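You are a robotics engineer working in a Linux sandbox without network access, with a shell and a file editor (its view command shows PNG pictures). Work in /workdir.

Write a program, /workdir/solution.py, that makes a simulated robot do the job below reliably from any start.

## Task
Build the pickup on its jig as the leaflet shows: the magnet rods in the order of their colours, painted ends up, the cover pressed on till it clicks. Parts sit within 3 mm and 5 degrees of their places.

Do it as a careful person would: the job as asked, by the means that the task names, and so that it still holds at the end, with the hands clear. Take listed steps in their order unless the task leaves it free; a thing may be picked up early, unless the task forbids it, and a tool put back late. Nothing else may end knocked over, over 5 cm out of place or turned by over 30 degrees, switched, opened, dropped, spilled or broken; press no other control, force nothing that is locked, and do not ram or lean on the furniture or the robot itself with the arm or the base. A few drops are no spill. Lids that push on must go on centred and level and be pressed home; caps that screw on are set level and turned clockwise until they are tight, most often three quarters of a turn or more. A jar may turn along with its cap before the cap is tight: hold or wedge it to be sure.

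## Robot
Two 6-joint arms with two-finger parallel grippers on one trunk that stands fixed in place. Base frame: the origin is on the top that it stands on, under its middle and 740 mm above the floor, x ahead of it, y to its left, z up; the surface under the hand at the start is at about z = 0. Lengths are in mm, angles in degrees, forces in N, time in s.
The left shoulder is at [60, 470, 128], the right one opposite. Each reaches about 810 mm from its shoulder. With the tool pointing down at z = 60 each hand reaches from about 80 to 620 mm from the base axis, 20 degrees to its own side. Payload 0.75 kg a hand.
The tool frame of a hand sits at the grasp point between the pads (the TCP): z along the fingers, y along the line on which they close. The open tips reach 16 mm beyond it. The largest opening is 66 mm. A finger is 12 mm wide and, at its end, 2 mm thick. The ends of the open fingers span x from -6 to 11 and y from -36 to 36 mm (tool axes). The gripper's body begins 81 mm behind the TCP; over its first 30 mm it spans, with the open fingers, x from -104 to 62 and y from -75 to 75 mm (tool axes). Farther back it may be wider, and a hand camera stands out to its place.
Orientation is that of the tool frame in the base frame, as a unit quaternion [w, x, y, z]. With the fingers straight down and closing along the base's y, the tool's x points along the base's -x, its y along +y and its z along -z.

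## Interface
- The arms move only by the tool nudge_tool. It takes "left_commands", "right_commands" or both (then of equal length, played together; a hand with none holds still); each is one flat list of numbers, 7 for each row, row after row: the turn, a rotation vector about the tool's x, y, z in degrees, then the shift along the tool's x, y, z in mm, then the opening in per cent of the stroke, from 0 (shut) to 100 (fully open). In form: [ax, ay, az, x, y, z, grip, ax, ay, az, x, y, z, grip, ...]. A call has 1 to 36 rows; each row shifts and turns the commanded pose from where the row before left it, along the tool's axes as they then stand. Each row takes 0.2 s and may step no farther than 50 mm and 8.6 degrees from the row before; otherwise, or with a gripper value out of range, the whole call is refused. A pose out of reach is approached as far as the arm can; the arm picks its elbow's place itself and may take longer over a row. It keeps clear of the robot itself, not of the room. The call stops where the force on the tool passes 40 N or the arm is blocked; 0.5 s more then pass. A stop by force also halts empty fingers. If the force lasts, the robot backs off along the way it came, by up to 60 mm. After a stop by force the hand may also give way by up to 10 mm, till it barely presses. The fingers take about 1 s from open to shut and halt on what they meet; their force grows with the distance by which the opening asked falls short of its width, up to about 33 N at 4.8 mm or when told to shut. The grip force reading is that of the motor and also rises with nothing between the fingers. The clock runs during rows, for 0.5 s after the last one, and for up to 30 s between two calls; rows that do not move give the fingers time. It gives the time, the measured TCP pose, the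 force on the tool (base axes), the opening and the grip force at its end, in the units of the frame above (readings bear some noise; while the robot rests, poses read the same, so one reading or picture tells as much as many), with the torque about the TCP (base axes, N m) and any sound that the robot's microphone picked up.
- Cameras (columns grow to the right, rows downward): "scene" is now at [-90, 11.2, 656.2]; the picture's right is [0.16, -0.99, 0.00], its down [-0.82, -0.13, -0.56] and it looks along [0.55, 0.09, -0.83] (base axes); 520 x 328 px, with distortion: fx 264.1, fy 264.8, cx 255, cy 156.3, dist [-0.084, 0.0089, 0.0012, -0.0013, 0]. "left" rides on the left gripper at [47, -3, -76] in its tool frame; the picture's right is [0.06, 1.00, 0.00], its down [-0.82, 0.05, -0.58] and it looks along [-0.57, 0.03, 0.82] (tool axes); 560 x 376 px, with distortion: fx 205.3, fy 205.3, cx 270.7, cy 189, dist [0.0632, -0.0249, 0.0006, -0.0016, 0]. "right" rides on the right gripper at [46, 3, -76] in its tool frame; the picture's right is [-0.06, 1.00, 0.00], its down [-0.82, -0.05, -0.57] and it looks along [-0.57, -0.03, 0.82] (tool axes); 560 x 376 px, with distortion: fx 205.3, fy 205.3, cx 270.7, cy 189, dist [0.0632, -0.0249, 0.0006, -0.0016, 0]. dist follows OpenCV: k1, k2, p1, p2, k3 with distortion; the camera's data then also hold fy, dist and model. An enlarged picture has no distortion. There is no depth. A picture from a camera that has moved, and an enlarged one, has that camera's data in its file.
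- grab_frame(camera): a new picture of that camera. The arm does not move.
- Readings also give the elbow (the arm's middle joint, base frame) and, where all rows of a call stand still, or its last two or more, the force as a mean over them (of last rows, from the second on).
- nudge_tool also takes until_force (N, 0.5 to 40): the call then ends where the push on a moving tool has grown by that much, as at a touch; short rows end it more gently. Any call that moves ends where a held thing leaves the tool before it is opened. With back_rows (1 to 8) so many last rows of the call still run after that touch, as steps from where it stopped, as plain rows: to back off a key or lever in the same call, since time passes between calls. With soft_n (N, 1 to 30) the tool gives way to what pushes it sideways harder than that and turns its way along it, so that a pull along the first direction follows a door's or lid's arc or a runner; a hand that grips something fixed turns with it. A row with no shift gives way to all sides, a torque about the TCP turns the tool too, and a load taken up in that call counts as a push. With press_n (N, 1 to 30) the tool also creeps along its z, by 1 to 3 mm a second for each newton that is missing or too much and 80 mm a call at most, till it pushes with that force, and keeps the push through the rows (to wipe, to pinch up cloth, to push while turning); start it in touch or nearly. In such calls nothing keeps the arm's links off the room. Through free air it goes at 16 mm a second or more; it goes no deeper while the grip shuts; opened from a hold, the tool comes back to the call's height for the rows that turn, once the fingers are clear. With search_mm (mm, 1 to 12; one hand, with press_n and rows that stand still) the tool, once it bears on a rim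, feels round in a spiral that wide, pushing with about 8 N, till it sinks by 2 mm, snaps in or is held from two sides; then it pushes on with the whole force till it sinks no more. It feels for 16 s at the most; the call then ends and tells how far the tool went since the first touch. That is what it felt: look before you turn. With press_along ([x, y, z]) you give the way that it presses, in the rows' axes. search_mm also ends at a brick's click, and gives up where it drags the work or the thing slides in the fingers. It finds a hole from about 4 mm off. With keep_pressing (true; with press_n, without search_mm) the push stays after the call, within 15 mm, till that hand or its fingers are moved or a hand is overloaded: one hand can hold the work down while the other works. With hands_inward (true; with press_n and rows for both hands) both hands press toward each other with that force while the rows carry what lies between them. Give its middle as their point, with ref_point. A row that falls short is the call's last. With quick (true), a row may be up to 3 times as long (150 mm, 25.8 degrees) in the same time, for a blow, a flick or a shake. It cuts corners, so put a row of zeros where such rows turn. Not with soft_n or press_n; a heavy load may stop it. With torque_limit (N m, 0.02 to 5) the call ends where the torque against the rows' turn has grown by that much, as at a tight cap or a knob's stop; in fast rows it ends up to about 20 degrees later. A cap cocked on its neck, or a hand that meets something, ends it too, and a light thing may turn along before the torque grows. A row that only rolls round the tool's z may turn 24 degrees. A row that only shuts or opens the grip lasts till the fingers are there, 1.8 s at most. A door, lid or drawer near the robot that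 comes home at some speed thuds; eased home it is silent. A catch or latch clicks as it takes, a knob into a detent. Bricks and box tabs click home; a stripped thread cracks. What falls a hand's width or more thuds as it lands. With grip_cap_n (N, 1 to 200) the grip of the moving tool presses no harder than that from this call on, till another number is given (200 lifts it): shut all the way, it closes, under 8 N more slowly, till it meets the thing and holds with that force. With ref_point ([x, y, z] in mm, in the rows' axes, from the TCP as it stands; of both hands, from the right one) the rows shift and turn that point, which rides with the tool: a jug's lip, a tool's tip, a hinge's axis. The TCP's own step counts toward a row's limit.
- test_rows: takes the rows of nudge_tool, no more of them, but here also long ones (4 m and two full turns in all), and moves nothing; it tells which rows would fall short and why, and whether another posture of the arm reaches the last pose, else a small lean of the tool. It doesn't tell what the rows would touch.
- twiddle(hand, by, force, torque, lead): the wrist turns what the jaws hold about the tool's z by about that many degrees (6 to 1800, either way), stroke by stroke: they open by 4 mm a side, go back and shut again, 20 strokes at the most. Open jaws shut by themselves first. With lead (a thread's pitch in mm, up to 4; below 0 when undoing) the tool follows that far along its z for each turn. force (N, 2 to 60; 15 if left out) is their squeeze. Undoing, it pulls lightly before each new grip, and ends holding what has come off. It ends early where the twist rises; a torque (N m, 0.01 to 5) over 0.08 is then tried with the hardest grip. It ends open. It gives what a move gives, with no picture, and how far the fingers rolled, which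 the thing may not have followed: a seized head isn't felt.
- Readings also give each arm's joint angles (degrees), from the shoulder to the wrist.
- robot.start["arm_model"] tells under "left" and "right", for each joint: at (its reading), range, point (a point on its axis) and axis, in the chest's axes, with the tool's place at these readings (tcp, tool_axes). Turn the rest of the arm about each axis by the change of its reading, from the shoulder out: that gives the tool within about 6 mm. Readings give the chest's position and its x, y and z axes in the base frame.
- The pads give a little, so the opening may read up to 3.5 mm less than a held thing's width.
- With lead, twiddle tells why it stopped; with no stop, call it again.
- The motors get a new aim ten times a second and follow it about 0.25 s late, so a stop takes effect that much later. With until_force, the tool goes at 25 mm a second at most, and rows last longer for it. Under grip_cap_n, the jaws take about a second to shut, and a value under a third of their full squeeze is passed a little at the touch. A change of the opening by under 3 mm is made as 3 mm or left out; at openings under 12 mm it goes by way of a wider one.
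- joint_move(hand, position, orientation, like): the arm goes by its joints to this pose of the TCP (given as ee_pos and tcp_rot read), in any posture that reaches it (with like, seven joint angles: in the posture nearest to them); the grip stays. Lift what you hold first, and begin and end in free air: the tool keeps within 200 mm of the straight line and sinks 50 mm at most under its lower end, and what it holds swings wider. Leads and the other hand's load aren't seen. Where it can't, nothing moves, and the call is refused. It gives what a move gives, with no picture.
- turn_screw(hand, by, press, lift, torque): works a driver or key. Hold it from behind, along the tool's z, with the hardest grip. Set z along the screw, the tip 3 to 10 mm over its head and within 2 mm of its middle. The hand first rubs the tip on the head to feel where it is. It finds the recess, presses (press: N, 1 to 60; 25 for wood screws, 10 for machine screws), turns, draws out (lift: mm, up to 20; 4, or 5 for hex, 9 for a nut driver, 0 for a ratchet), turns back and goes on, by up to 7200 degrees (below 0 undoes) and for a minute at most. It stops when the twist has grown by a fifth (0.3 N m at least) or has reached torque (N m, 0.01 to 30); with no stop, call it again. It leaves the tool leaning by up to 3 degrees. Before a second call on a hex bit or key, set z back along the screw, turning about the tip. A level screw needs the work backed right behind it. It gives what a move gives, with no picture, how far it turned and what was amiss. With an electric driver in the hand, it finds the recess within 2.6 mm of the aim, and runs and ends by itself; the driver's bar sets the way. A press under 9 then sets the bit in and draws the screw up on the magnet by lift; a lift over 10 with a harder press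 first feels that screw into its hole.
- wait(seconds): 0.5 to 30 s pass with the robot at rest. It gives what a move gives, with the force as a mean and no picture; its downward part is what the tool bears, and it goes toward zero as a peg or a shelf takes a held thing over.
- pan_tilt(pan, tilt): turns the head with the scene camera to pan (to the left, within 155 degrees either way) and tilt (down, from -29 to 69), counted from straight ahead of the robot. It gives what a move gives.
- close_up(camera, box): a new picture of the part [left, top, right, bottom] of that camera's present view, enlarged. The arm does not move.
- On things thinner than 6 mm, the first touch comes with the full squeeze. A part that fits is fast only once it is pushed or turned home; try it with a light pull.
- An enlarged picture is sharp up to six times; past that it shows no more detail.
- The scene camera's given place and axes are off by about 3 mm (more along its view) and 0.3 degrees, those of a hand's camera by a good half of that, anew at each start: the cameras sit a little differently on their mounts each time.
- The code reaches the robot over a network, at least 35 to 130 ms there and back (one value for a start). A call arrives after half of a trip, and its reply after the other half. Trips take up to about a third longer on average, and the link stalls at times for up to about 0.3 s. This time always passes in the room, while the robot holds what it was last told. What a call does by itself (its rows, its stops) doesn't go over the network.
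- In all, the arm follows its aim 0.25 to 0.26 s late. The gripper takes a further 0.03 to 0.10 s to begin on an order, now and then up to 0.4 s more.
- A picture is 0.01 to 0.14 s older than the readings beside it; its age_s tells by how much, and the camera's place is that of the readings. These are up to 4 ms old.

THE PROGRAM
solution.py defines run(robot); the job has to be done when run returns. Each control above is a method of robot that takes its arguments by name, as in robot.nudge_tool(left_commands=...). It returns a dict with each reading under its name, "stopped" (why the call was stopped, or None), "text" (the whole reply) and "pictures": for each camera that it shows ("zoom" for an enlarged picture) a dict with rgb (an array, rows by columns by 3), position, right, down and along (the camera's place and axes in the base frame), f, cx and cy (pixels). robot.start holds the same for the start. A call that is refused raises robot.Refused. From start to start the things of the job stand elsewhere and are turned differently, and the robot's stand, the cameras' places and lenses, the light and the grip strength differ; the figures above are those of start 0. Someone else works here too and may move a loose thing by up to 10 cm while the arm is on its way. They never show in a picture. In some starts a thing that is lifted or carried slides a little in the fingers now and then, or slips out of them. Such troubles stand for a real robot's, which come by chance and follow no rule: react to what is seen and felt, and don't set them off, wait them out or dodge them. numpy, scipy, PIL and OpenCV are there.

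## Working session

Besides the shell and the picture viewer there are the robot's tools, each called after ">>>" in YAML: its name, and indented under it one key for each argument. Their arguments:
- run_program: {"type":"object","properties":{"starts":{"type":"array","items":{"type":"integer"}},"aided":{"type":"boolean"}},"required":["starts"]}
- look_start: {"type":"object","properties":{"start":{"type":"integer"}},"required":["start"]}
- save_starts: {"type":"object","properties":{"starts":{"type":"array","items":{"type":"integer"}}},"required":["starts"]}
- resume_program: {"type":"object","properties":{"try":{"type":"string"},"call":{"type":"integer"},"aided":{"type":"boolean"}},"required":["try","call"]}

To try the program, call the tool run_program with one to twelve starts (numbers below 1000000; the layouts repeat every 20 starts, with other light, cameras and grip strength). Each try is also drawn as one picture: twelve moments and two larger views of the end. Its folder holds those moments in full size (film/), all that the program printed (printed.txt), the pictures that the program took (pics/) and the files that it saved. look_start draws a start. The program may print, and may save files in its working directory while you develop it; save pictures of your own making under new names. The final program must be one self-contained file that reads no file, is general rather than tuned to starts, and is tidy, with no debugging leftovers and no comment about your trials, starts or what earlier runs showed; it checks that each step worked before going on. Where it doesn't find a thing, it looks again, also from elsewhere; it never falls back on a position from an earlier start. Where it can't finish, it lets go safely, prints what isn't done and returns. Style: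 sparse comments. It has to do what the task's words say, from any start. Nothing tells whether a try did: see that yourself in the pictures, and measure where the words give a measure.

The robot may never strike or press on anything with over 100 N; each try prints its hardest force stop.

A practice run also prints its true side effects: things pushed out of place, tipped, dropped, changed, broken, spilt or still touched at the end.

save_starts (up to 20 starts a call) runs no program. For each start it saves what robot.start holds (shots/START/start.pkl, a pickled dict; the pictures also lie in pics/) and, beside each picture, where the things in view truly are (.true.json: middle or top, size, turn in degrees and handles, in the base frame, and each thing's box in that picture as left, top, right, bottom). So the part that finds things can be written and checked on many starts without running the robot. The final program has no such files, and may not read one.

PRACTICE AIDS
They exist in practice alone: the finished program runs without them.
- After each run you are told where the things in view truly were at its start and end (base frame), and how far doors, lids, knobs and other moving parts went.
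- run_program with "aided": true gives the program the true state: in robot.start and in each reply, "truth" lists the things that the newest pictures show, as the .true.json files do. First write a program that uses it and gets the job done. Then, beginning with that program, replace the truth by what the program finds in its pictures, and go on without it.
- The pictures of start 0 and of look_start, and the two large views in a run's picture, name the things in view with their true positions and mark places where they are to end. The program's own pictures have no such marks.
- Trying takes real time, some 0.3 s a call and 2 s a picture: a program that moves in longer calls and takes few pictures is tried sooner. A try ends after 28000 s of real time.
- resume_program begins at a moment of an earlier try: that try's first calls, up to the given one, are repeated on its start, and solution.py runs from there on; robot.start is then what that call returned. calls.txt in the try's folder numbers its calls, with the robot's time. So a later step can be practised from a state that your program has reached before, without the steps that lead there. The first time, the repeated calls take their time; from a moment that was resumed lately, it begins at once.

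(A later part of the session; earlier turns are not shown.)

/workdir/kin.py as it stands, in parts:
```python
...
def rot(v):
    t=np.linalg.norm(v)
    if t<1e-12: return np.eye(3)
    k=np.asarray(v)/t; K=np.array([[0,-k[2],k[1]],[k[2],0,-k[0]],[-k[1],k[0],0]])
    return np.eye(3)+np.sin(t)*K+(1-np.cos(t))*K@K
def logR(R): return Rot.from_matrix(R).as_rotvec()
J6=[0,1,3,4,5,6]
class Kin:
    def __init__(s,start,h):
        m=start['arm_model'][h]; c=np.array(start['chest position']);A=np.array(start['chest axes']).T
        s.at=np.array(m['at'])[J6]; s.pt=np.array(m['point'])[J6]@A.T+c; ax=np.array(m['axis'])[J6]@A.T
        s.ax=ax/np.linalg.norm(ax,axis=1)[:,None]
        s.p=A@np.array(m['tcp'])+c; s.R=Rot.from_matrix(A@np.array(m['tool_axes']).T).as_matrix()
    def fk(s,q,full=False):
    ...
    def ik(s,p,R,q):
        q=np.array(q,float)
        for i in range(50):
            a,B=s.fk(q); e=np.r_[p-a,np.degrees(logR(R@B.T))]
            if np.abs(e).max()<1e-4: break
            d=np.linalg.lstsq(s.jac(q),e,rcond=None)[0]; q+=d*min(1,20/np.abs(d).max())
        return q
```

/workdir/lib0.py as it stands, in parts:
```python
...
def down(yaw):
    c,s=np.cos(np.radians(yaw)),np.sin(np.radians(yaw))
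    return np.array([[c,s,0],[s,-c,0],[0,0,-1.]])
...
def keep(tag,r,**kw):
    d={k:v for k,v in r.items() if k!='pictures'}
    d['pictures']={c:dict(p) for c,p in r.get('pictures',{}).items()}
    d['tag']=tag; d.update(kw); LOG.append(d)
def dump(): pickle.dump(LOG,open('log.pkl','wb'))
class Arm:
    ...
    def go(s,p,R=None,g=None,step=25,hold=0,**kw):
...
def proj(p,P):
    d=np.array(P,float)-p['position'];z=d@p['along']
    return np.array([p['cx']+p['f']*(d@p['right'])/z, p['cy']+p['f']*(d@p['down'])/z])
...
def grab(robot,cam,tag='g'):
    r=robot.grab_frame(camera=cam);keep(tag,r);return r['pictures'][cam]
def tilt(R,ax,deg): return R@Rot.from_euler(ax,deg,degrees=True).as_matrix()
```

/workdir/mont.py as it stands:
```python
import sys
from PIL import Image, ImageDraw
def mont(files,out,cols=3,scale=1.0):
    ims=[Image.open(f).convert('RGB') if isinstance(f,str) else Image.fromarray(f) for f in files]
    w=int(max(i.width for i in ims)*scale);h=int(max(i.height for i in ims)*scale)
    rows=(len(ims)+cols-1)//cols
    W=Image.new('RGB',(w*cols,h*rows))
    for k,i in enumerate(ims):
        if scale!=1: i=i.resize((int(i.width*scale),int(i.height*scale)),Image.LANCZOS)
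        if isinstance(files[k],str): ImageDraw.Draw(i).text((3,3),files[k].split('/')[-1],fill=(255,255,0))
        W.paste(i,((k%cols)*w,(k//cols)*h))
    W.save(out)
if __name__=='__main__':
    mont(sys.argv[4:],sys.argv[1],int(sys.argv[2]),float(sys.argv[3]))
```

View /workdir/pics/m.png

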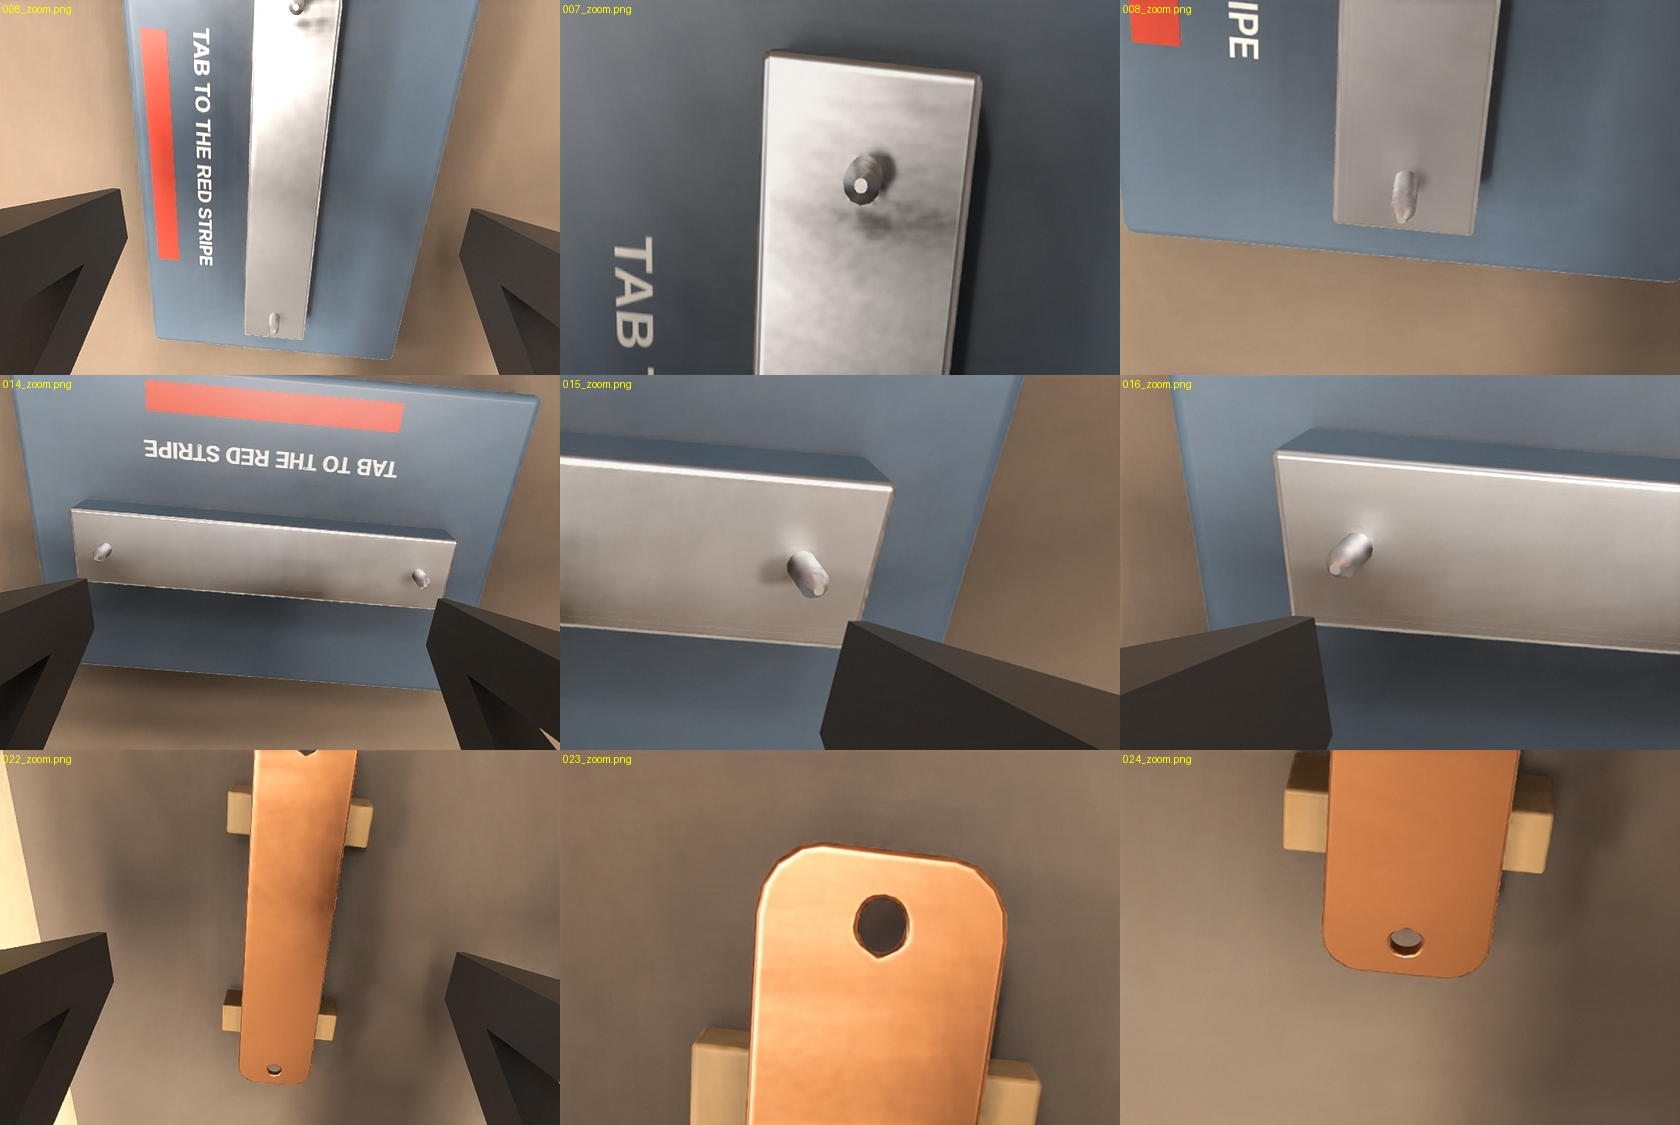

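View /workdir/pics/m2.png

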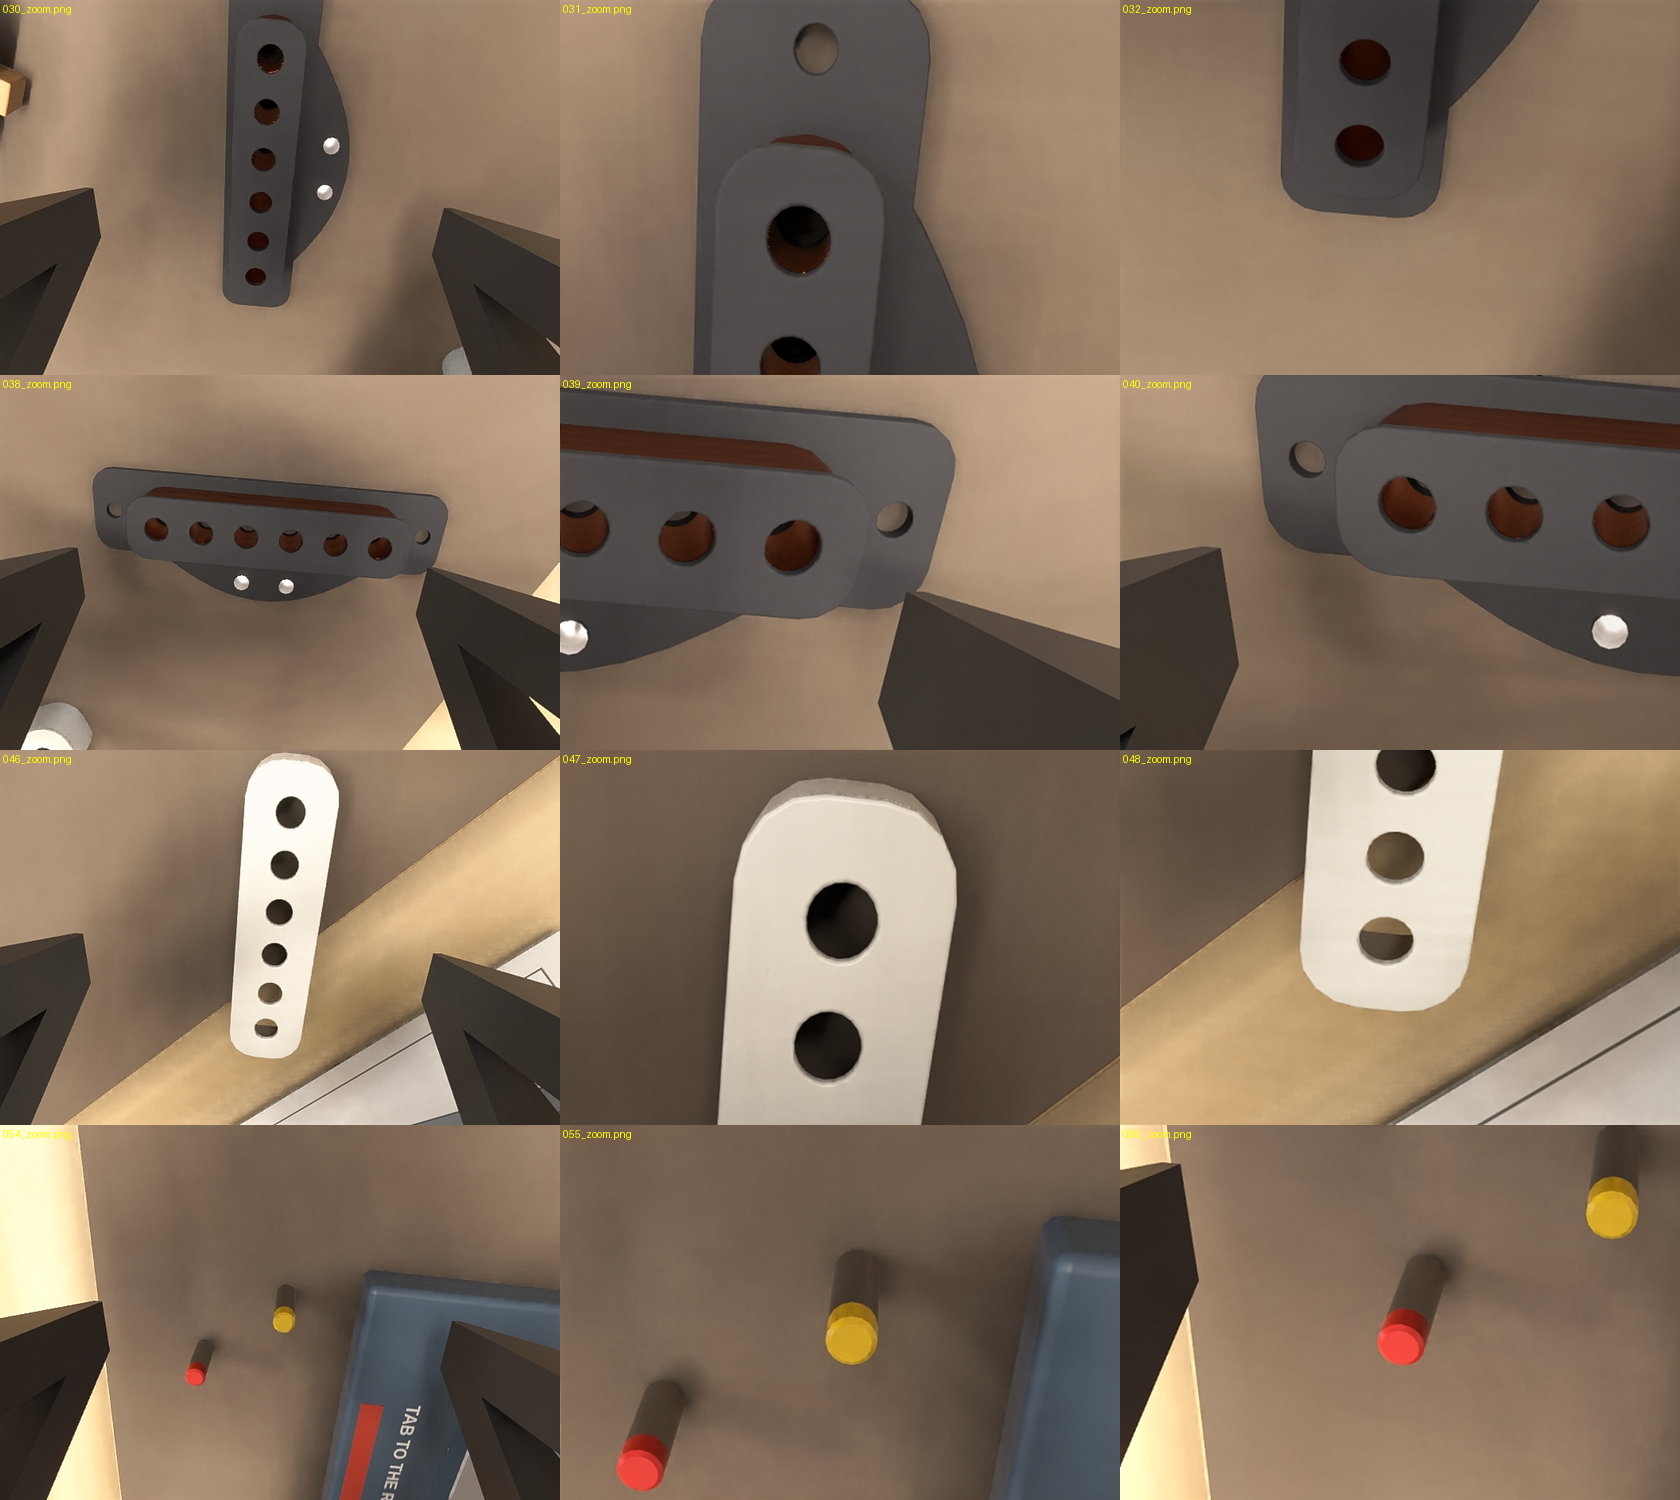

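```bash
cd /workdir
cat > vis0.py <<'EOF'
import numpy as np, cv2, pickle
from scipy.ndimage import map_coordinates
from scipy.optimize import least_squares
from kin import rot, logR
np.set_printoptions(precision=2,suppress=True,linewidth=200)
def T(R=np.eye(3),p=(0,0,0)):
    M=np.eye(4);M[:3,:3]=R;M[:3,3]=p;return M
def inv(M): return T(M[:3,:3].T,-M[:3,:3].T@M[:3,3])
def rz(d): return rot([0,0,np.radians(d)])
def app(M,P): return np.asarray(P)@M[:3,:3].T+M[:3,3]
def twist(x): return T(rot(np.radians(x[3:6])),x[:3])
class View:
    def __init__(s,p):
        s.rgb=p['rgb'];s.f=p['f'];s.c=np.array([p['cx'],p['cy']])
        if p.get('dist') is not None:
            K=np.array([[p['f'],0,p['cx']],[0,p['fy'],p['cy']],[0,0,1]]);K2=K.copy();K2[1,1]=p['f']
            s.rgb=cv2.undistort(s.rgb,K,np.array(p['dist']),None,K2)
        U,_,V=np.linalg.svd(np.array([p['right'],p['down'],p['along']]).T)
        s.cam=T(U@V,p['position'])
        s.img=cv2.GaussianBlur(s.rgb.astype(np.float32),(0,0),0.7)
    def px(s,Q): return Q[...,:2]/Q[...,2:]*s.f+s.c
    def sample(s,uv):
        uv=uv.astype(np.float32)
        return cv2.remap(s.img,uv[...,0],uv[...,1],cv2.INTER_CUBIC,borderMode=cv2.BORDER_REPLICATE)
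def rrect(L,W,r,n=(24,6,4),c=(0,0),corners=True):
    P=[];N=[]
    for sg in (1,-1):
        for t in (np.arange(n[0])+.5)/n[0]*2-1: P.append([t*(L/2-r-.5),sg*W/2]);N.append([0,sg])
        for t in (np.arange(n[1])+.5)/n[1]*2-1: P.append([sg*L/2,t*max(W/2-r-.5,.3)]);N.append([sg,0])
    if corners:
        for a in (np.arange(4*n[2])+.5)/(4*n[2])*2*np.pi:
            d=np.array([np.cos(a),np.sin(a)]);P.append(np.sign(d)*[L/2-r,W/2-r]+r*d);N.append(d)
    return np.array(P)+c,np.array(N,float)
def circ(x,y,r,n=16):
    a=(np.arange(n)+.5)/n*2*np.pi;N=np.c_[np.cos(a),np.sin(a)];return N*r+[x,y],N
def edge(PN,prof,mode=1,pol=0):
    P,N=PN;prof=(list(prof)+[prof[-1]]*4)[:4]
    Q=np.stack([np.c_[P+N*o,np.full(len(P),z)] for o,z in prof],1)
    return dict(P=Q,N=np.c_[N,np.zeros(len(N))],mode=np.full(len(P),mode),pol=np.full(len(P),pol))
def join(*E): return {k:np.concatenate([e[k] for e in E]) for k in E[0]}
def layout(v,M,E):
    Q=app(M,E['P']);uv=v.px(Q)
    t=np.cross([0,0,1],E['N'])@M[:3,:3].T
    d=v.px(Q[:,0]+.1*t)-uv[:,0];n=np.c_[d[:,1],-d[:,0]];n/=np.linalg.norm(n,axis=1)[:,None]
    o=v.px(Q[:,0]+.1*E['N']@M[:3,:3].T)-uv[:,0];n*=np.sign((n*o).sum(1))[:,None]
    k=np.argmax((uv*n[:,None]).sum(2)*E['mode'][:,None],1);i=np.arange(len(k))
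    return k,uv[i,k],n
def measure(v,uv,n,pol,rng,mask=None):
    s=np.arange(-rng-1,rng+1.01,.5)
    I=v.sample(uv[:,None]+s[None,:,None]*n[:,None]);g=I[:,2:]-I[:,:-2];s=s[1:-1]
    m=np.linalg.norm(g,axis=2);m=np.where((pol[:,None]*g.sum(2)<0),0,m)
    w=m*np.exp(-.5*(s/rng)**2);k=np.clip(np.argmax(w,1),1,len(s)-2);i=np.arange(len(k))
    a,b,c=m[i,k-1],m[i,k],m[i,k+1];ok=(b>=a)&(b>=c)&(b>3)
    d=s[k]+.25*(a-c)/np.minimum(a-2*b+c,-1e-6)
    H,W=v.img.shape[:2];ok&=(uv[:,0]>3)&(uv[:,1]>3)&(uv[:,0]<W-4)&(uv[:,1]<H-4)
    if mask is not None: ok&=mask[np.clip(uv[:,1].astype(int),0,H-1),np.clip(uv[:,0].astype(int),0,W-1)]==0
    return np.where(ok,d,0),ok
def draw(v,uv,ok=None,k=1):
    im=cv2.resize(v.rgb,None,fx=k,fy=k,interpolation=cv2.INTER_CUBIC)
    for i,p in enumerate(uv):
        if np.abs(p).max()<3000: cv2.circle(im,tuple(int(round(x*16)) for x in ((p+.5)*k-.5)),16,(0,255,0) if ok is None or ok[i] else (255,0,255),-1,cv2.LINE_AA,4)
    return im
def pnp(v,pts,uv,M0):
    f=lambda x:(v.px(app(M0@twist(x),np.array(pts,float)))-uv).ravel()
    r=least_squares(lambda x:np.r_[f(x),x*.05],np.zeros(6));return M0@twist(r.x)
def bundle(model,par,free,groups,ranges=(10,6,4,3,2,2),vis=None):
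    par=dict(par)
    for rng in ranges:
        obs=[];E=model(par)
        for gi,(M,vs) in enumerate(groups):
            for v in vs:
                k,uv,n=layout(v,M,E);d,ok=measure(v,uv,n,E['pol'],rng)
                if vis: ok&=vis(par,M,E['P'][np.arange(len(k)),k])
                obs.append((gi,v,k,uv+d[:,None]*n,n,ok))
        def res(x):
            p=dict(par);p.update(zip(free,x[:len(free)]));E=model(p);out=[]
            for gi,v,k,t,n,ok in obs:
                M=groups[gi][0]@twist(x[len(free)+6*gi:][:6])
                out.append(((v.px(app(M,E['P'][np.arange(len(k)),k]))-t)*n).sum(1)[ok])
            return np.r_[np.concatenate(out),.05*(x-x0)]
        x0=np.r_[[par[k] for k in free],np.zeros(6*len(groups))]
        r=least_squares(res,x0,loss='cauchy',f_scale=max(.3,rng/5));x=r.x
        par.update(zip(free,x));groups=[(M@twist(x[len(free)+6*gi:][:6]),vs) for gi,(M,vs) in enumerate(groups)]
    print('median',np.median(np.abs(r.fun)),{k:round(float(par[k]),2) for k in free})
    E=model(par);ims=[]
    for gi,v,k,t,n,ok in obs:
        _,uv,n=layout(v,groups[gi][0],E);ims.append(draw(v,uv,ok&(np.abs(((uv-t)*n).sum(1))<1)))
    return par,groups,ims
def views(path,tag):
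    return [View(p) for r in pickle.load(open(path,'rb')) if r['tag']==tag for c,p in r['pictures'].items() if c=='zoom']
EOF
cat > fitjig.py <<'EOF'
from vis0 import *
from mont import mont
def model(p):
    E=[edge(rrect(124,80,3,(20,14,2),corners=False),[(-p['cb'],p['zb']),(-.3*p['cb'],p['zb']-.3*p['cb']),(0,p['zb']-p['cb']),(0,p['z0'])]),
       edge(rrect(p['sl'],p['sw'],0,(20,4,1),c=(0,p['sy']),corners=False),[(0,p['zb']+.1)]),
       edge(rrect(p['bl'],p['bw'],1,(24,8,1),corners=False),[(-.15,-.15)])]
    for s in (1,-1): E.append(edge(circ(s*p['px'],0,p['pr']),[(0,1.),(0,p['ph']-p['pc']),(p['pt']-p['pr'],p['ph'])]))
    for s in (1,-1): E.append(edge(circ(s*p['px'],0,p['pt'],8),[(0,p['ph'])]))
    return join(*E)
par=dict(cb=1.5,zb=-14,z0=-26,sl=60,sw=6,sy=-31,bl=92,bw=18,px=38.5,pr=1.5,ph=7,pc=2,pt=.6)
A=views('runs/007_start0/log.pkl','jig');B=views('runs/007_start0/log.pkl','jig2')
W=T(rz(-90),[275,40,35])
# rough bundle from picked points
def pts(p):
    sl,sw,sy,zb,bl,bw,px,ph=[p[k] for k in 'sl sw sy zb bl bw px ph'.split()]
    return [(0,0,[-sl/2,sy-sw/2,zb],(139,28)),(0,0,[-sl/2,sy+sw/2,zb],(166,30)),(0,0,[sl/2,sy-sw/2,zb],(159,258)),(0,0,[sl/2,sy+sw/2,zb],(179,260)),
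    (0,0,[62,-40,zb-1],(155,338)),(0,0,[62,40,zb-1],(392,360)),(0,0,[bl/2,-bw/2,0],(245,335)),(0,0,[bl/2,bw/2,0],(304,340)),
    (0,1,[-bl/2,-bw/2,0],(203,54)),(0,1,[-bl/2,bw/2,0],(422,74)),(0,1,[-px,0,ph],(300.5,185.5)),(0,2,[px,0,ph],(284,220)),
    (1,0,[sl/2,sy-sw/2,zb],(145,4)),(1,0,[sl/2,sy+sw/2,zb],(146,35)),(1,0,[-sl/2,sy-sw/2,zb],(404,28)),(1,0,[-sl/2,sy+sw/2,zb],(400,58)),(1,0,[-62,-40,zb-1],(541,22)),
    (1,0,[bl/2,-bw/2,0],(71,134)),(1,0,[-bl/2,-bw/2,0],(456,167)),(1,0,[bl/2,bw/2,0],(78,204)),(1,1,[-px,0,ph],(260,217)),(1,2,[px,0,ph],(215,194)),(1,1,[-bl/2,-bw/2,zb],(304,82)),(1,2,[bl/2,-bw/2,zb],(194,53))]
fr='sl sw sy zb bl bw px ph'.split();G=[A,B];M0=[inv(g[0].cam)@W for g in G]
def res(x):
    p=dict(zip(fr,x));return np.concatenate([G[g][i].px(app(M0[g]@twist(x[8+6*g:][:6]),np.array(P)))-uv for g,i,P,uv in pts(p)])
r=least_squares(res,np.r_[[par[k] for k in fr],np.zeros(12)]);print(r.x,np.abs(r.fun).max());par.update(zip(fr,r.x));par['z0']=par['zb']-12
groups=[(M0[g]@twist(r.x[8+6*g:][:6]),G[g]) for g in (0,1)]
par,groups,ims=bundle(model,par,[k for k in par if k!='cb'],groups,(4,3,3,2,2))
for M,vs in groups:
    Wm=vs[0].cam@M;print(Wm[:3,3],np.degrees(logR(Wm[:3,:3]@W[:3,:3].T)))
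mont(ims,'pics/m.png',3)
EOF
python3 fitjig.py
```

```text
[ 60.59   6.15 -33.3  -12.05  93.82  17.73  39.21   8.69   1.66   1.62  -2.55   2.03   1.1   -0.84   4.01   1.95  -2.94   2.75   1.15  -1.05] 1.827420840136
median 0.1577496570466908 {'zb': -11.71, 'z0': -24.05, 'sl': 60.21, 'sw': 6.11, 'sy': -33.07, 'bl': 93.33, 'bw': 18.23, 'px': 39.04, 'pr': 1.53, 'ph': 8.51, 'pc': 2.57, 'pt': 0.51}
[276.47  38.52  32.92] [ 1.19 -2.2  -1.05]
[276.66  35.9   32.72] [ 1.1  -2.6  -0.96]
```

View /workdir/pics/m.png

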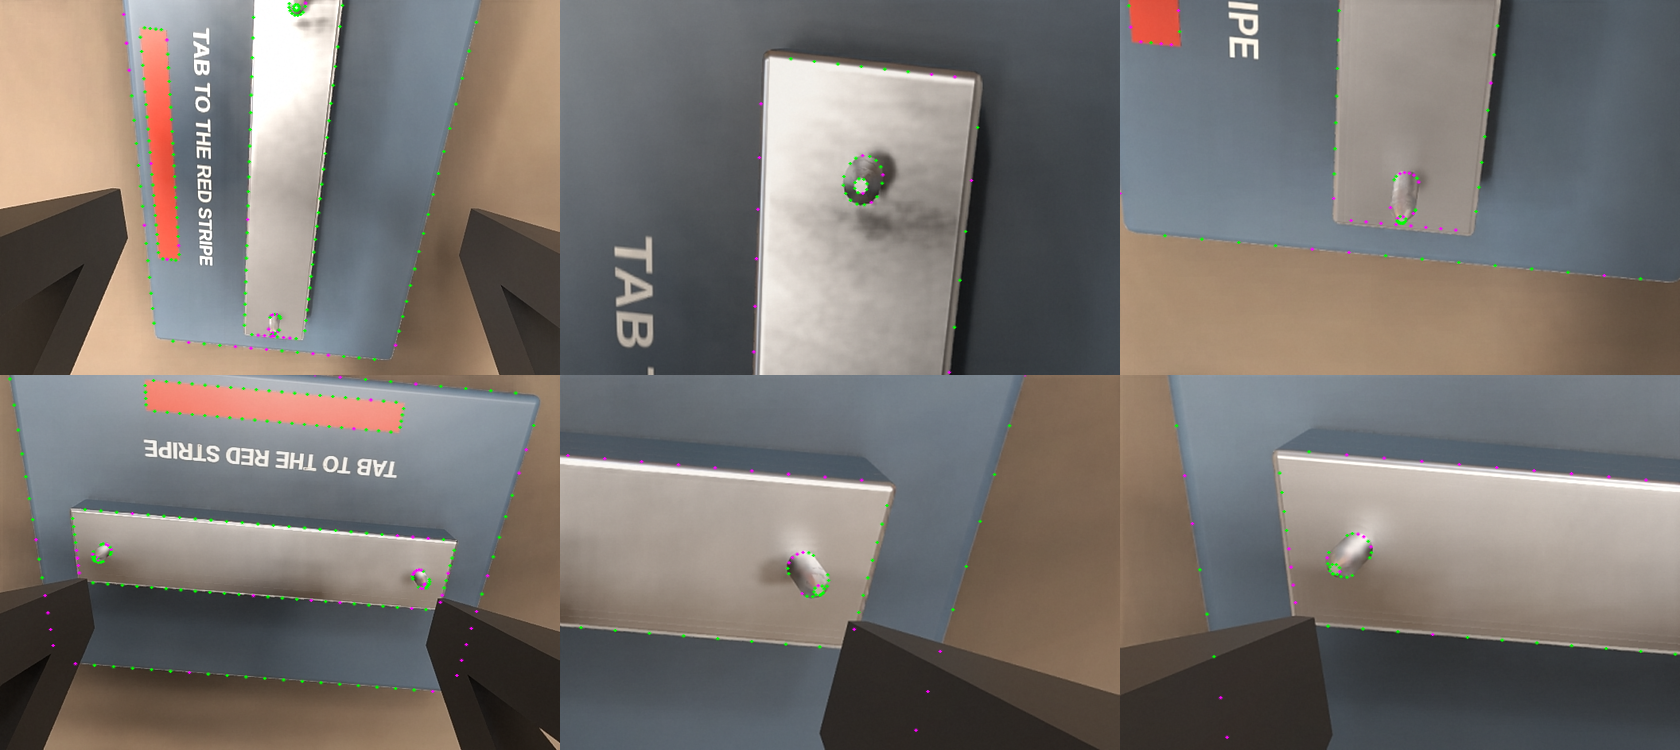

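```bash
cd /workdir; cat > fitparts.py <<'EOF'
from vis0 import *
from mont import mont
LOG='runs/007_start0/log.pkl'
def rough(G,pts,par,fr,W):
    M0=[inv(g[0].cam)@W for g in G];n=len(fr)
    def res(x):
        p=dict(par);p.update(zip(fr,x));return np.r_[np.concatenate([G[g][i].px(app(M0[g]@twist(x[n+6*g:][:6]),np.array(P,float)))-uv for g,i,P,uv in pts(p)]),x[n:]*.1]
    r=least_squares(res,np.r_[[par[k] for k in fr],np.zeros(6*len(G))]);print(r.x,np.abs(r.fun).max());par.update(zip(fr,r.x))
    return [(M0[g]@twist(r.x[n+6*g:][:6]),G[g]) for g in range(len(G))]
def report(groups,W):
    for M,vs in groups:
        Wm=vs[0].cam@M;print(Wm[:3,3],np.degrees(logR(Wm[:3,:3]@W[:3,:3].T)))
allims=[]
# plate: z=0 bottom
def plate(p):
    return join(edge(rrect(p['L'],p['W'],p['r']),[(-.3,2),(0,1.7),(0,.3),(-.3,0)]),*[edge(circ(s*39,0,p['hr']),[(.2,2),(0,1.8),(0,.2),(.2,0)],-1) for s in (1,-1)])
par=dict(L=88,W=20,r=5,hr=2.2);G=[views(LOG,'plate')];W=T(rz(-90),[230,210,18])
g=rough(G,lambda p:[(0,1,[-39,0,2],(321,176)),(0,2,[39,0,2],(286,192)),(0,1,[-39,-10,2],(196,168)),(0,1,[-39,10,2],(447,185)),(0,2,[39,-10,2],(202,186)),(0,2,[39,10,2],(371,199))],par,[],W)
par,g,ims=bundle(plate,par,list(par),g,(6,4,3,2,2));report(g,W);allims+=ims[1:]
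# bobbin: z=0 bottom
def bob(p):
    a=np.radians(np.linspace(-30,30,24));N=np.c_[np.sin(a),-np.cos(a)]
    E=[edge(rrect(88,p['W'],p['r']),[(0,p['t']),(0,0)]),edge(rrect(p['tl'],p['tw'],p['tr']),[(0,p['H'])]),edge((N*p['R']+[0,p['R']-p['ty']],N),[(0,p['t']),(0,0)])]
    E+=[edge(circ(s*39,0,p['er']),[(0,p['t']),(0,0)],-1) for s in (1,-1)]
    E+=[edge(circ((k-2.5)*p['pitch'],0,p['hr']),[(0,p['H']),(0,p['H']-p['tt'])],-1,1) for k in range(6)]
    E+=[edge(circ(s*p['ex'],-p['ey'],p['dr']),[(0,p['t']+.3)],1,-1) for s in (1,-1)]
    return join(*E)
par=dict(W=20,r=4,t=2,tl=66,tw=15,tr=6,H=15,R=35,ty=20,er=2,pitch=10.4,hr=2.8,tt=1.5,ex=6,ey=14.5,dr=1.9)
G=[views(LOG,'bobbin'),views(LOG,'bobbin2')];W=T(rz(111),[309,248,9])
def pts(p):
    h=lambda k:[(k-2.5)*p['pitch'],0,p['H']]
    return [(0,0,h(5),(270,58)),(0,0,h(4),(267,112)),(0,0,h(3),(263,160)),(0,0,h(2),(260,203)),(0,0,h(1),(258,242)),(0,0,h(0),(255,278)),(0,0,[p['ex'],-p['ey'],2.3],(331,146)),(0,0,[-p['ex'],-p['ey'],2.3],(324,192)),(0,1,[39,0,2],(256,50)),
    (1,0,h(0),(156,154)),(1,0,h(2),(246,162)),(1,0,h(5),(380,174)),(1,0,[-p['ex'],-p['ey'],2.3],(241,207)),(1,0,[p['ex'],-p['ey'],2.3],(286,211)),(1,0,[39,0,2],(422,162)),(1,0,[-39,0,2],(114,135)),(1,0,[0,-p['ty'],2],(262,226)),(1,0,[0,10,2],(275,105))]
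g=rough(G,pts,par,['pitch','ex','ey','ty'],W)
def vis(p,M,P):
    c=inv(M)[:3,3];ok=np.ones(len(P),bool)
    for z in np.linspace(2.5,p['H'],6):
        Q=P+(c-P)*((z-P[:,2])/(c[2]-P[:,2]))[:,None]
        ok&=(P[:,2]>5)|(np.abs(Q[:,0])>33.5)|(np.abs(Q[:,1])>8.2)
    return ok&~((P[:,2]<5)&(np.abs(P[:,1]+10)<.7)&(np.abs(P[:,0])<25))
par,g,ims=bundle(bob,par,list(par),g,(8,6,4,3,2,2),vis);report(g,W);allims+=[ims[k] for k in (0,1,3,4)]
def cov(p):
    return join(edge(rrect(p['L'],p['W'],p['r']),[(-.3,14),(0,13.7),(0,14-p['H'])]),*[edge(circ((k-2.5)*par['pitch'],0,p['hr']),[(0,13.9),(0,14-p['tt'])],-1,1) for k in range(6)])
pc=dict(L=71,W=19,r=7,H=14,hr=3.1,tt=1);G=[views(LOG,'cover')];W=T(rz(135),[413,196,9])
h=lambda k:[(k-2.5)*par['pitch'],0,14]
g=rough(G,lambda p:[(0,0,h(5),(290,62)),(0,0,h(3),(279,162)),(0,0,h(0),(266,279)),(0,1,[26,9.5,14],(172,165)),(0,1,[26,-9.5,14],(394,178)),(0,2,[-26,9.5,14],(181,184)),(0,2,[-26,-9.5,14],(352,197))],pc,[],W)
pc,g,ims=bundle(cov,pc,list(pc),g,(8,6,4,3,2,2));report(g,W);allims+=ims
mont(allims,'pics/m.png',3)
EOF
python3 fitparts.py
```

```text
[ 1.11  2.15 -1.73 -0.53  0.78 -1.76] 5.190082153606568
median 0.3185627242146454 {'L': 87.44, 'W': 19.7, 'r': 5.14, 'hr': 2.17}
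[232.13 208.84  16.27] [ 0.22 -1.76 -1.76]
[10.39  5.99 16.11 21.23 -0.3   3.57 -1.95 -1.93 -0.11 -1.61 -2.73  3.58 -1.65 -2.57 -0.66 -1.72] 1.847039691945497
median 0.21426467604036967 {'W': 20.03, 'r': 5.34, 't': 2.06, 'tl': 65.71, 'tw': 14.24, 'tr': 5.2, 'H': 14.61, 'R': 35.63, 'ty': 20.96, 'er': 1.87, 'pitch': 10.41, 'hr': 2.75, 'tt': -0.01, 'ex': 6.03, 'ey': 16.13, 'dr': 2.02}
[305.8  246.64   7.24] [ 1.79 -1.84 -1.44]
[306.84 244.11   7.42] [ 1.72 -2.02 -1.47]
[-0.21  1.13 -1.11  2.62 -1.37 -1.51] 3.9504003195440873
median 0.17570032778680092 {'L': 70.91, 'W': 19.07, 'r': 7.5, 'H': 12.8, 'hr': 3.07, 'tt': 0.85}
[413.61 195.41   6.88] [ 1.97 -1.74 -1.71]
```

View /workdir/pics/m.png

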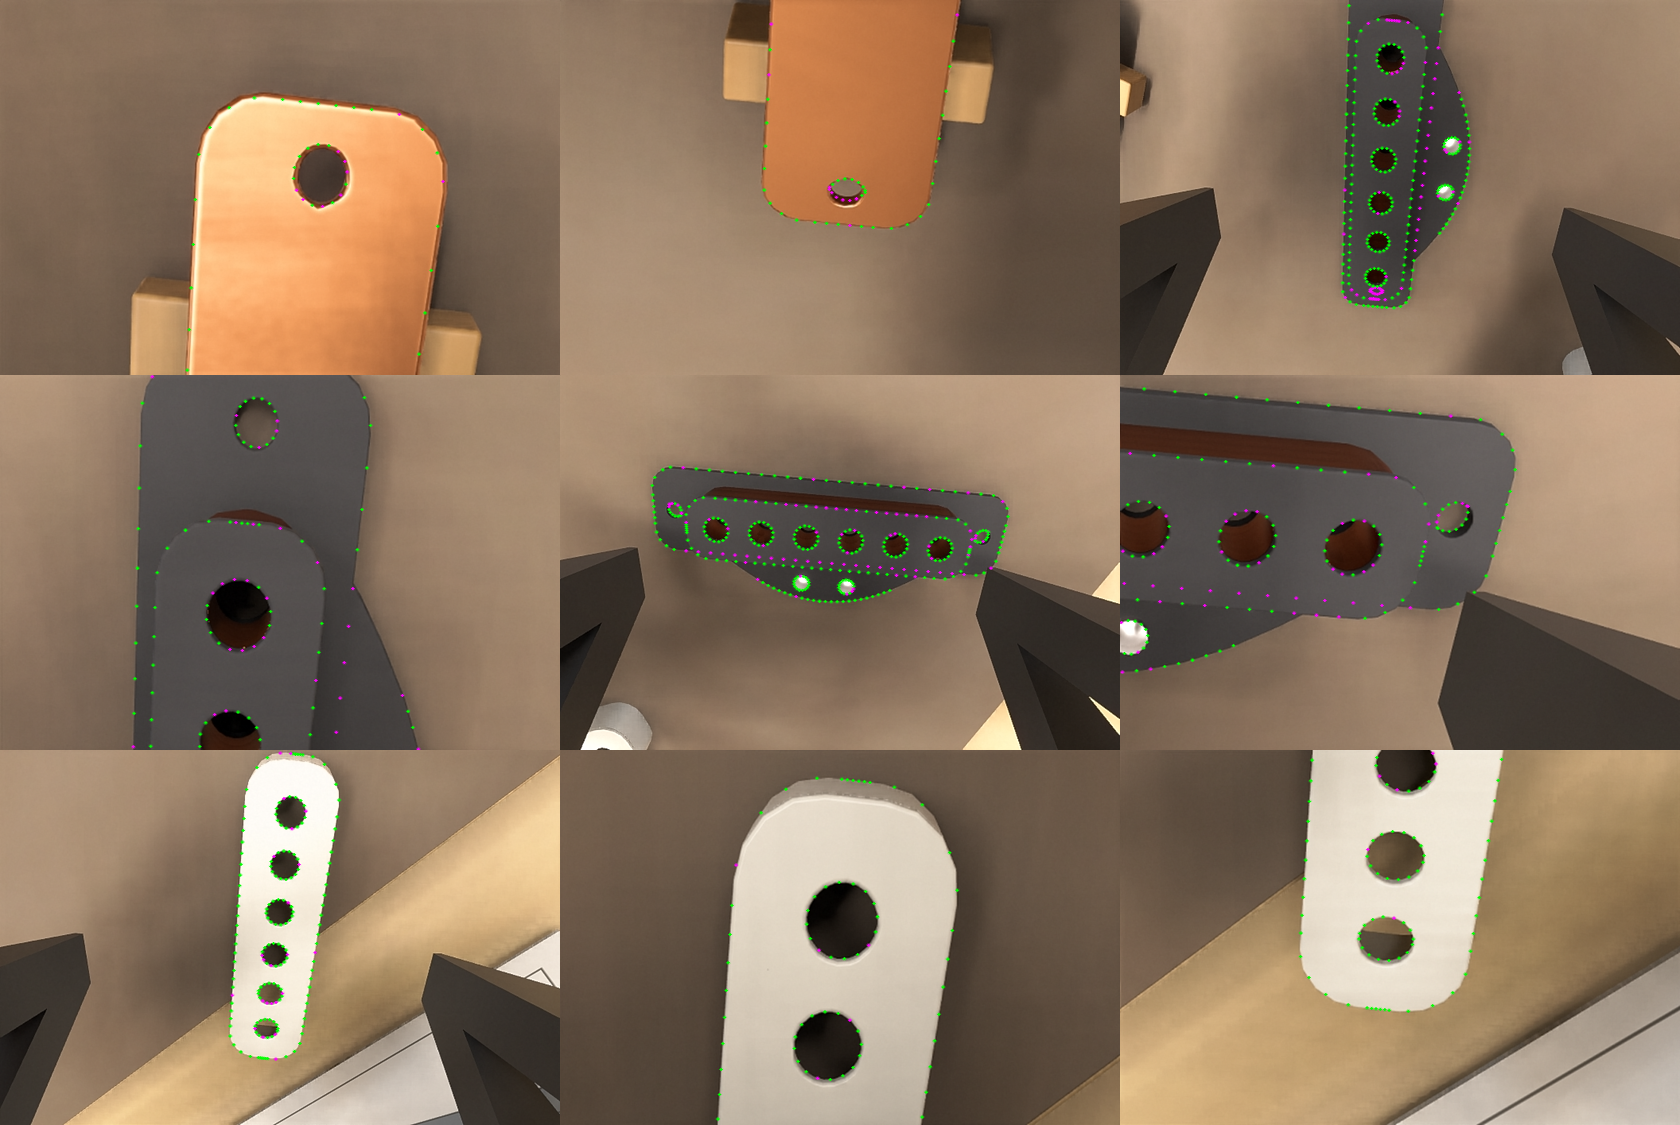

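```bash
cd /workdir
(sed -n '3,200p' kin.py; ) > kin_body.txt
cat lib0.py kin_body.txt - > solution.py <<'EOF'
def run(robot):
    S=robot.start
    jig=np.array([t for t in (S['truth']['things'] if isinstance(S['truth'],dict) else S['truth']) if 'jig' in t['name']][0]['centre'])
    jig[2]=35
    A={h:Arm(robot,h) for h in ('left','right')}
    print(robot.test_rows(left_commands=[0,0,0,0,0,0,100])['text'])
    keep('start',S)
    for h,o,sg in (('left','right',1),('right','left',-1)):
        a=A[h];K=Kin(S,h)
        A[o].go([260,-sg*240,240],down(180-sg*45))
        a.go(jig+[0,0,120],down(sg*90))
        a.go(jig+[0,0,65],hold=2)
        q0=K.ik(a.cp,a.cR,a.q[J6])
        p=grab(robot,h,'g')
        def z(tag,k=1.9):
            r=robot.close_up(camera=h,box=[125,0,420,198]);keep(tag,r,hand=h,state=a.last,cp=a.cp.copy(),cR=a.cR.copy())
        for j,amp in enumerate((1.5,2,2,3,3,4)):
            for d in (1,.4,-.4,-1,-.4,.4):
                q=q0.copy();q[j]+=d*amp
                a.go(*K.fk(q),hold=1);z('j%d'%j)
        for yaw,tx,ty,hh,dx,dy in ((0,0,0,60,0,0),(40,0,0,60,0,0),(90,0,0,60,0,0),(90,0,-25,70,0,20),(0,0,-25,70,0,20),(0,0,25,70,0,-20),(0,20,0,80,-30,0),(0,-20,0,80,30,0),(-40,0,0,60,0,0),(0,0,-10,160,0,20),(0,0,-35,100,0,120)):
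            a.go(jig+[dx,sg*dy,hh+20],tilt(tilt(down(sg*(90+yaw)),'x',tx),'y',-ty))
            a.go(jig+[dx,sg*dy,hh],hold=2)
            p=grab(robot,h,'g')
            u,v=proj(p,jig);u=min(max(u,160),400);v=min(max(v,108),268)
            r=robot.close_up(camera=h,box=[float(x) for x in(u-160,v-107,u+160,v+107)]);keep('big',r,hand=h,state=a.last,cp=a.cp.copy(),cR=a.cR.copy())
        a.go(jig+[0,0,160],down(sg*90))
    dump()
EOF
```

```text
(no output)
```

>>> run_program:
  starts: [0,11]
  aided: true

```text
start 0: the program ran to its end; ended at 181 s after 243 calls; force stops 0; side effects: none; picture: runs/008_start0/film.png
truly, at the start (base frame, mm): copper base plate middle [230.0, 210.0, 19.0], turned -90.0 degrees; wound bobbin middle [309.0, 248.0, 17.0], turned 111.0 degrees; medium magnet rod middle [216.0, 93.0, 19.0], turned 142.0 degrees; long magnet rod middle [240.0, -176.0, 20.0], turned -90.0 degrees; long magnet rod middle [300.0, -80.0, 20.0], turned -90.0 degrees; short magnet rod middle [195.0, 75.0, 18.0], turned 113.0 degrees; medium magnet rod middle [269.0, -249.0, 10.0], turned -146.0 degrees; white pickup cover middle [413.0, 196.0, 16.0], turned 135.0 degrees; pickup jig middle [275.0, 40.0, 26.0], turned -90.0 degrees; brown parts board middle [295.0, 40.0, 9.0], turned -90.0 degrees; pickup leaflet middle [560.0, 40.0, 133.0], turned -90.0 degrees
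truly, at the end (base frame, mm): copper base plate middle [230.0, 210.0, 19.0], turned -90.0 degrees; wound bobbin middle [309.0, 248.0, 17.0], turned 111.0 degrees; short magnet rod middle [383.0, 50.0, 18.0], turned -156.0 degrees; medium magnet rod middle [216.0, 93.0, 19.0], turned 142.0 degrees; long magnet rod middle [240.0, -176.0, 20.0], turned -90.0 degrees; long magnet rod middle [300.0, -80.0, 20.0], turned -90.0 degrees; short magnet rod middle [195.0, 75.0, 18.0], turned 113.0 degrees; white pickup cover middle [413.0, 196.0, 16.0], turned 135.0 degrees; pickup jig middle [275.0, 40.0, 26.0], turned -90.0 degrees; brown parts board middle [295.0, 40.0, 9.0], turned -90.0 degrees; pickup leaflet middle [560.0, 40.0, 133.0], turned -90.0 degrees
every row is in reach

start 11: the program ran to its end; ended at 168 s after 243 calls; force stops 0; side effects: none; picture: runs/008_start11/film.png
truly, at the start (base frame, mm): copper base plate middle [180.0, 110.0, 19.0], turned -90.0 degrees; wound bobbin middle [350.0, -59.0, 17.0], turned -107.0 degrees; short magnet rod middle [237.0, 23.0, 18.0], turned 125.0 degrees; medium magnet rod middle [165.0, -21.0, 19.0], turned -118.0 degrees; long magnet rod middle [250.0, -180.0, 20.0], turned -90.0 degrees; short magnet rod middle [167.0, -59.0, 18.0], turned -23.0 degrees; medium magnet rod middle [275.0, -245.0, 19.0], turned -56.0 degrees; white pickup cover middle [326.0, -157.0, 16.0], turned -147.0 degrees; pickup leaflet middle [507.0, -21.0, 133.0], turned -88.0 degrees; pickup jig middle [225.0, -60.0, 26.0], turned -90.0 degrees; brown parts board middle [245.0, -60.0, 9.0], turned -90.0 degrees
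truly, at the end (base frame, mm): copper base plate middle [180.0, 110.0, 19.0], turned -90.0 degrees; wound bobbin middle [350.0, -59.0, 17.0], turned -107.0 degrees; short magnet rod middle [237.0, 23.0, 18.0], turned 125.0 degrees; medium magnet rod middle [165.0, -21.0, 19.0], turned -118.0 degrees; long magnet rod middle [250.0, -180.0, 20.0], turned -90.0 degrees; short magnet rod middle [167.0, -59.0, 18.0], turned -23.0 degrees; white pickup cover middle [326.0, -157.0, 16.0], turned -147.0 degrees; pickup jig middle [225.0, -60.0, 26.0], turned -90.0 degrees; brown parts board middle [245.0, -60.0, 9.0], turned -90.0 degrees; pickup leaflet middle [507.0, -21.0, 133.0], turned -88.0 degrees
every row is in reach
```

```bash
cd /workdir; ls runs
```

```text
002_start1
003_start0
004_start0
004_start1
004_start2
004_start3
004_start4
004_start5
004_start6
004_start7
004_start8
004_start9
005_start10
005_start11
005_start12
005_start13
005_start14
005_start15
005_start16
005_start17
005_start18
005_start19
005_start20
005_start27
006_start0
007_start0
008_start0
008_start11
```

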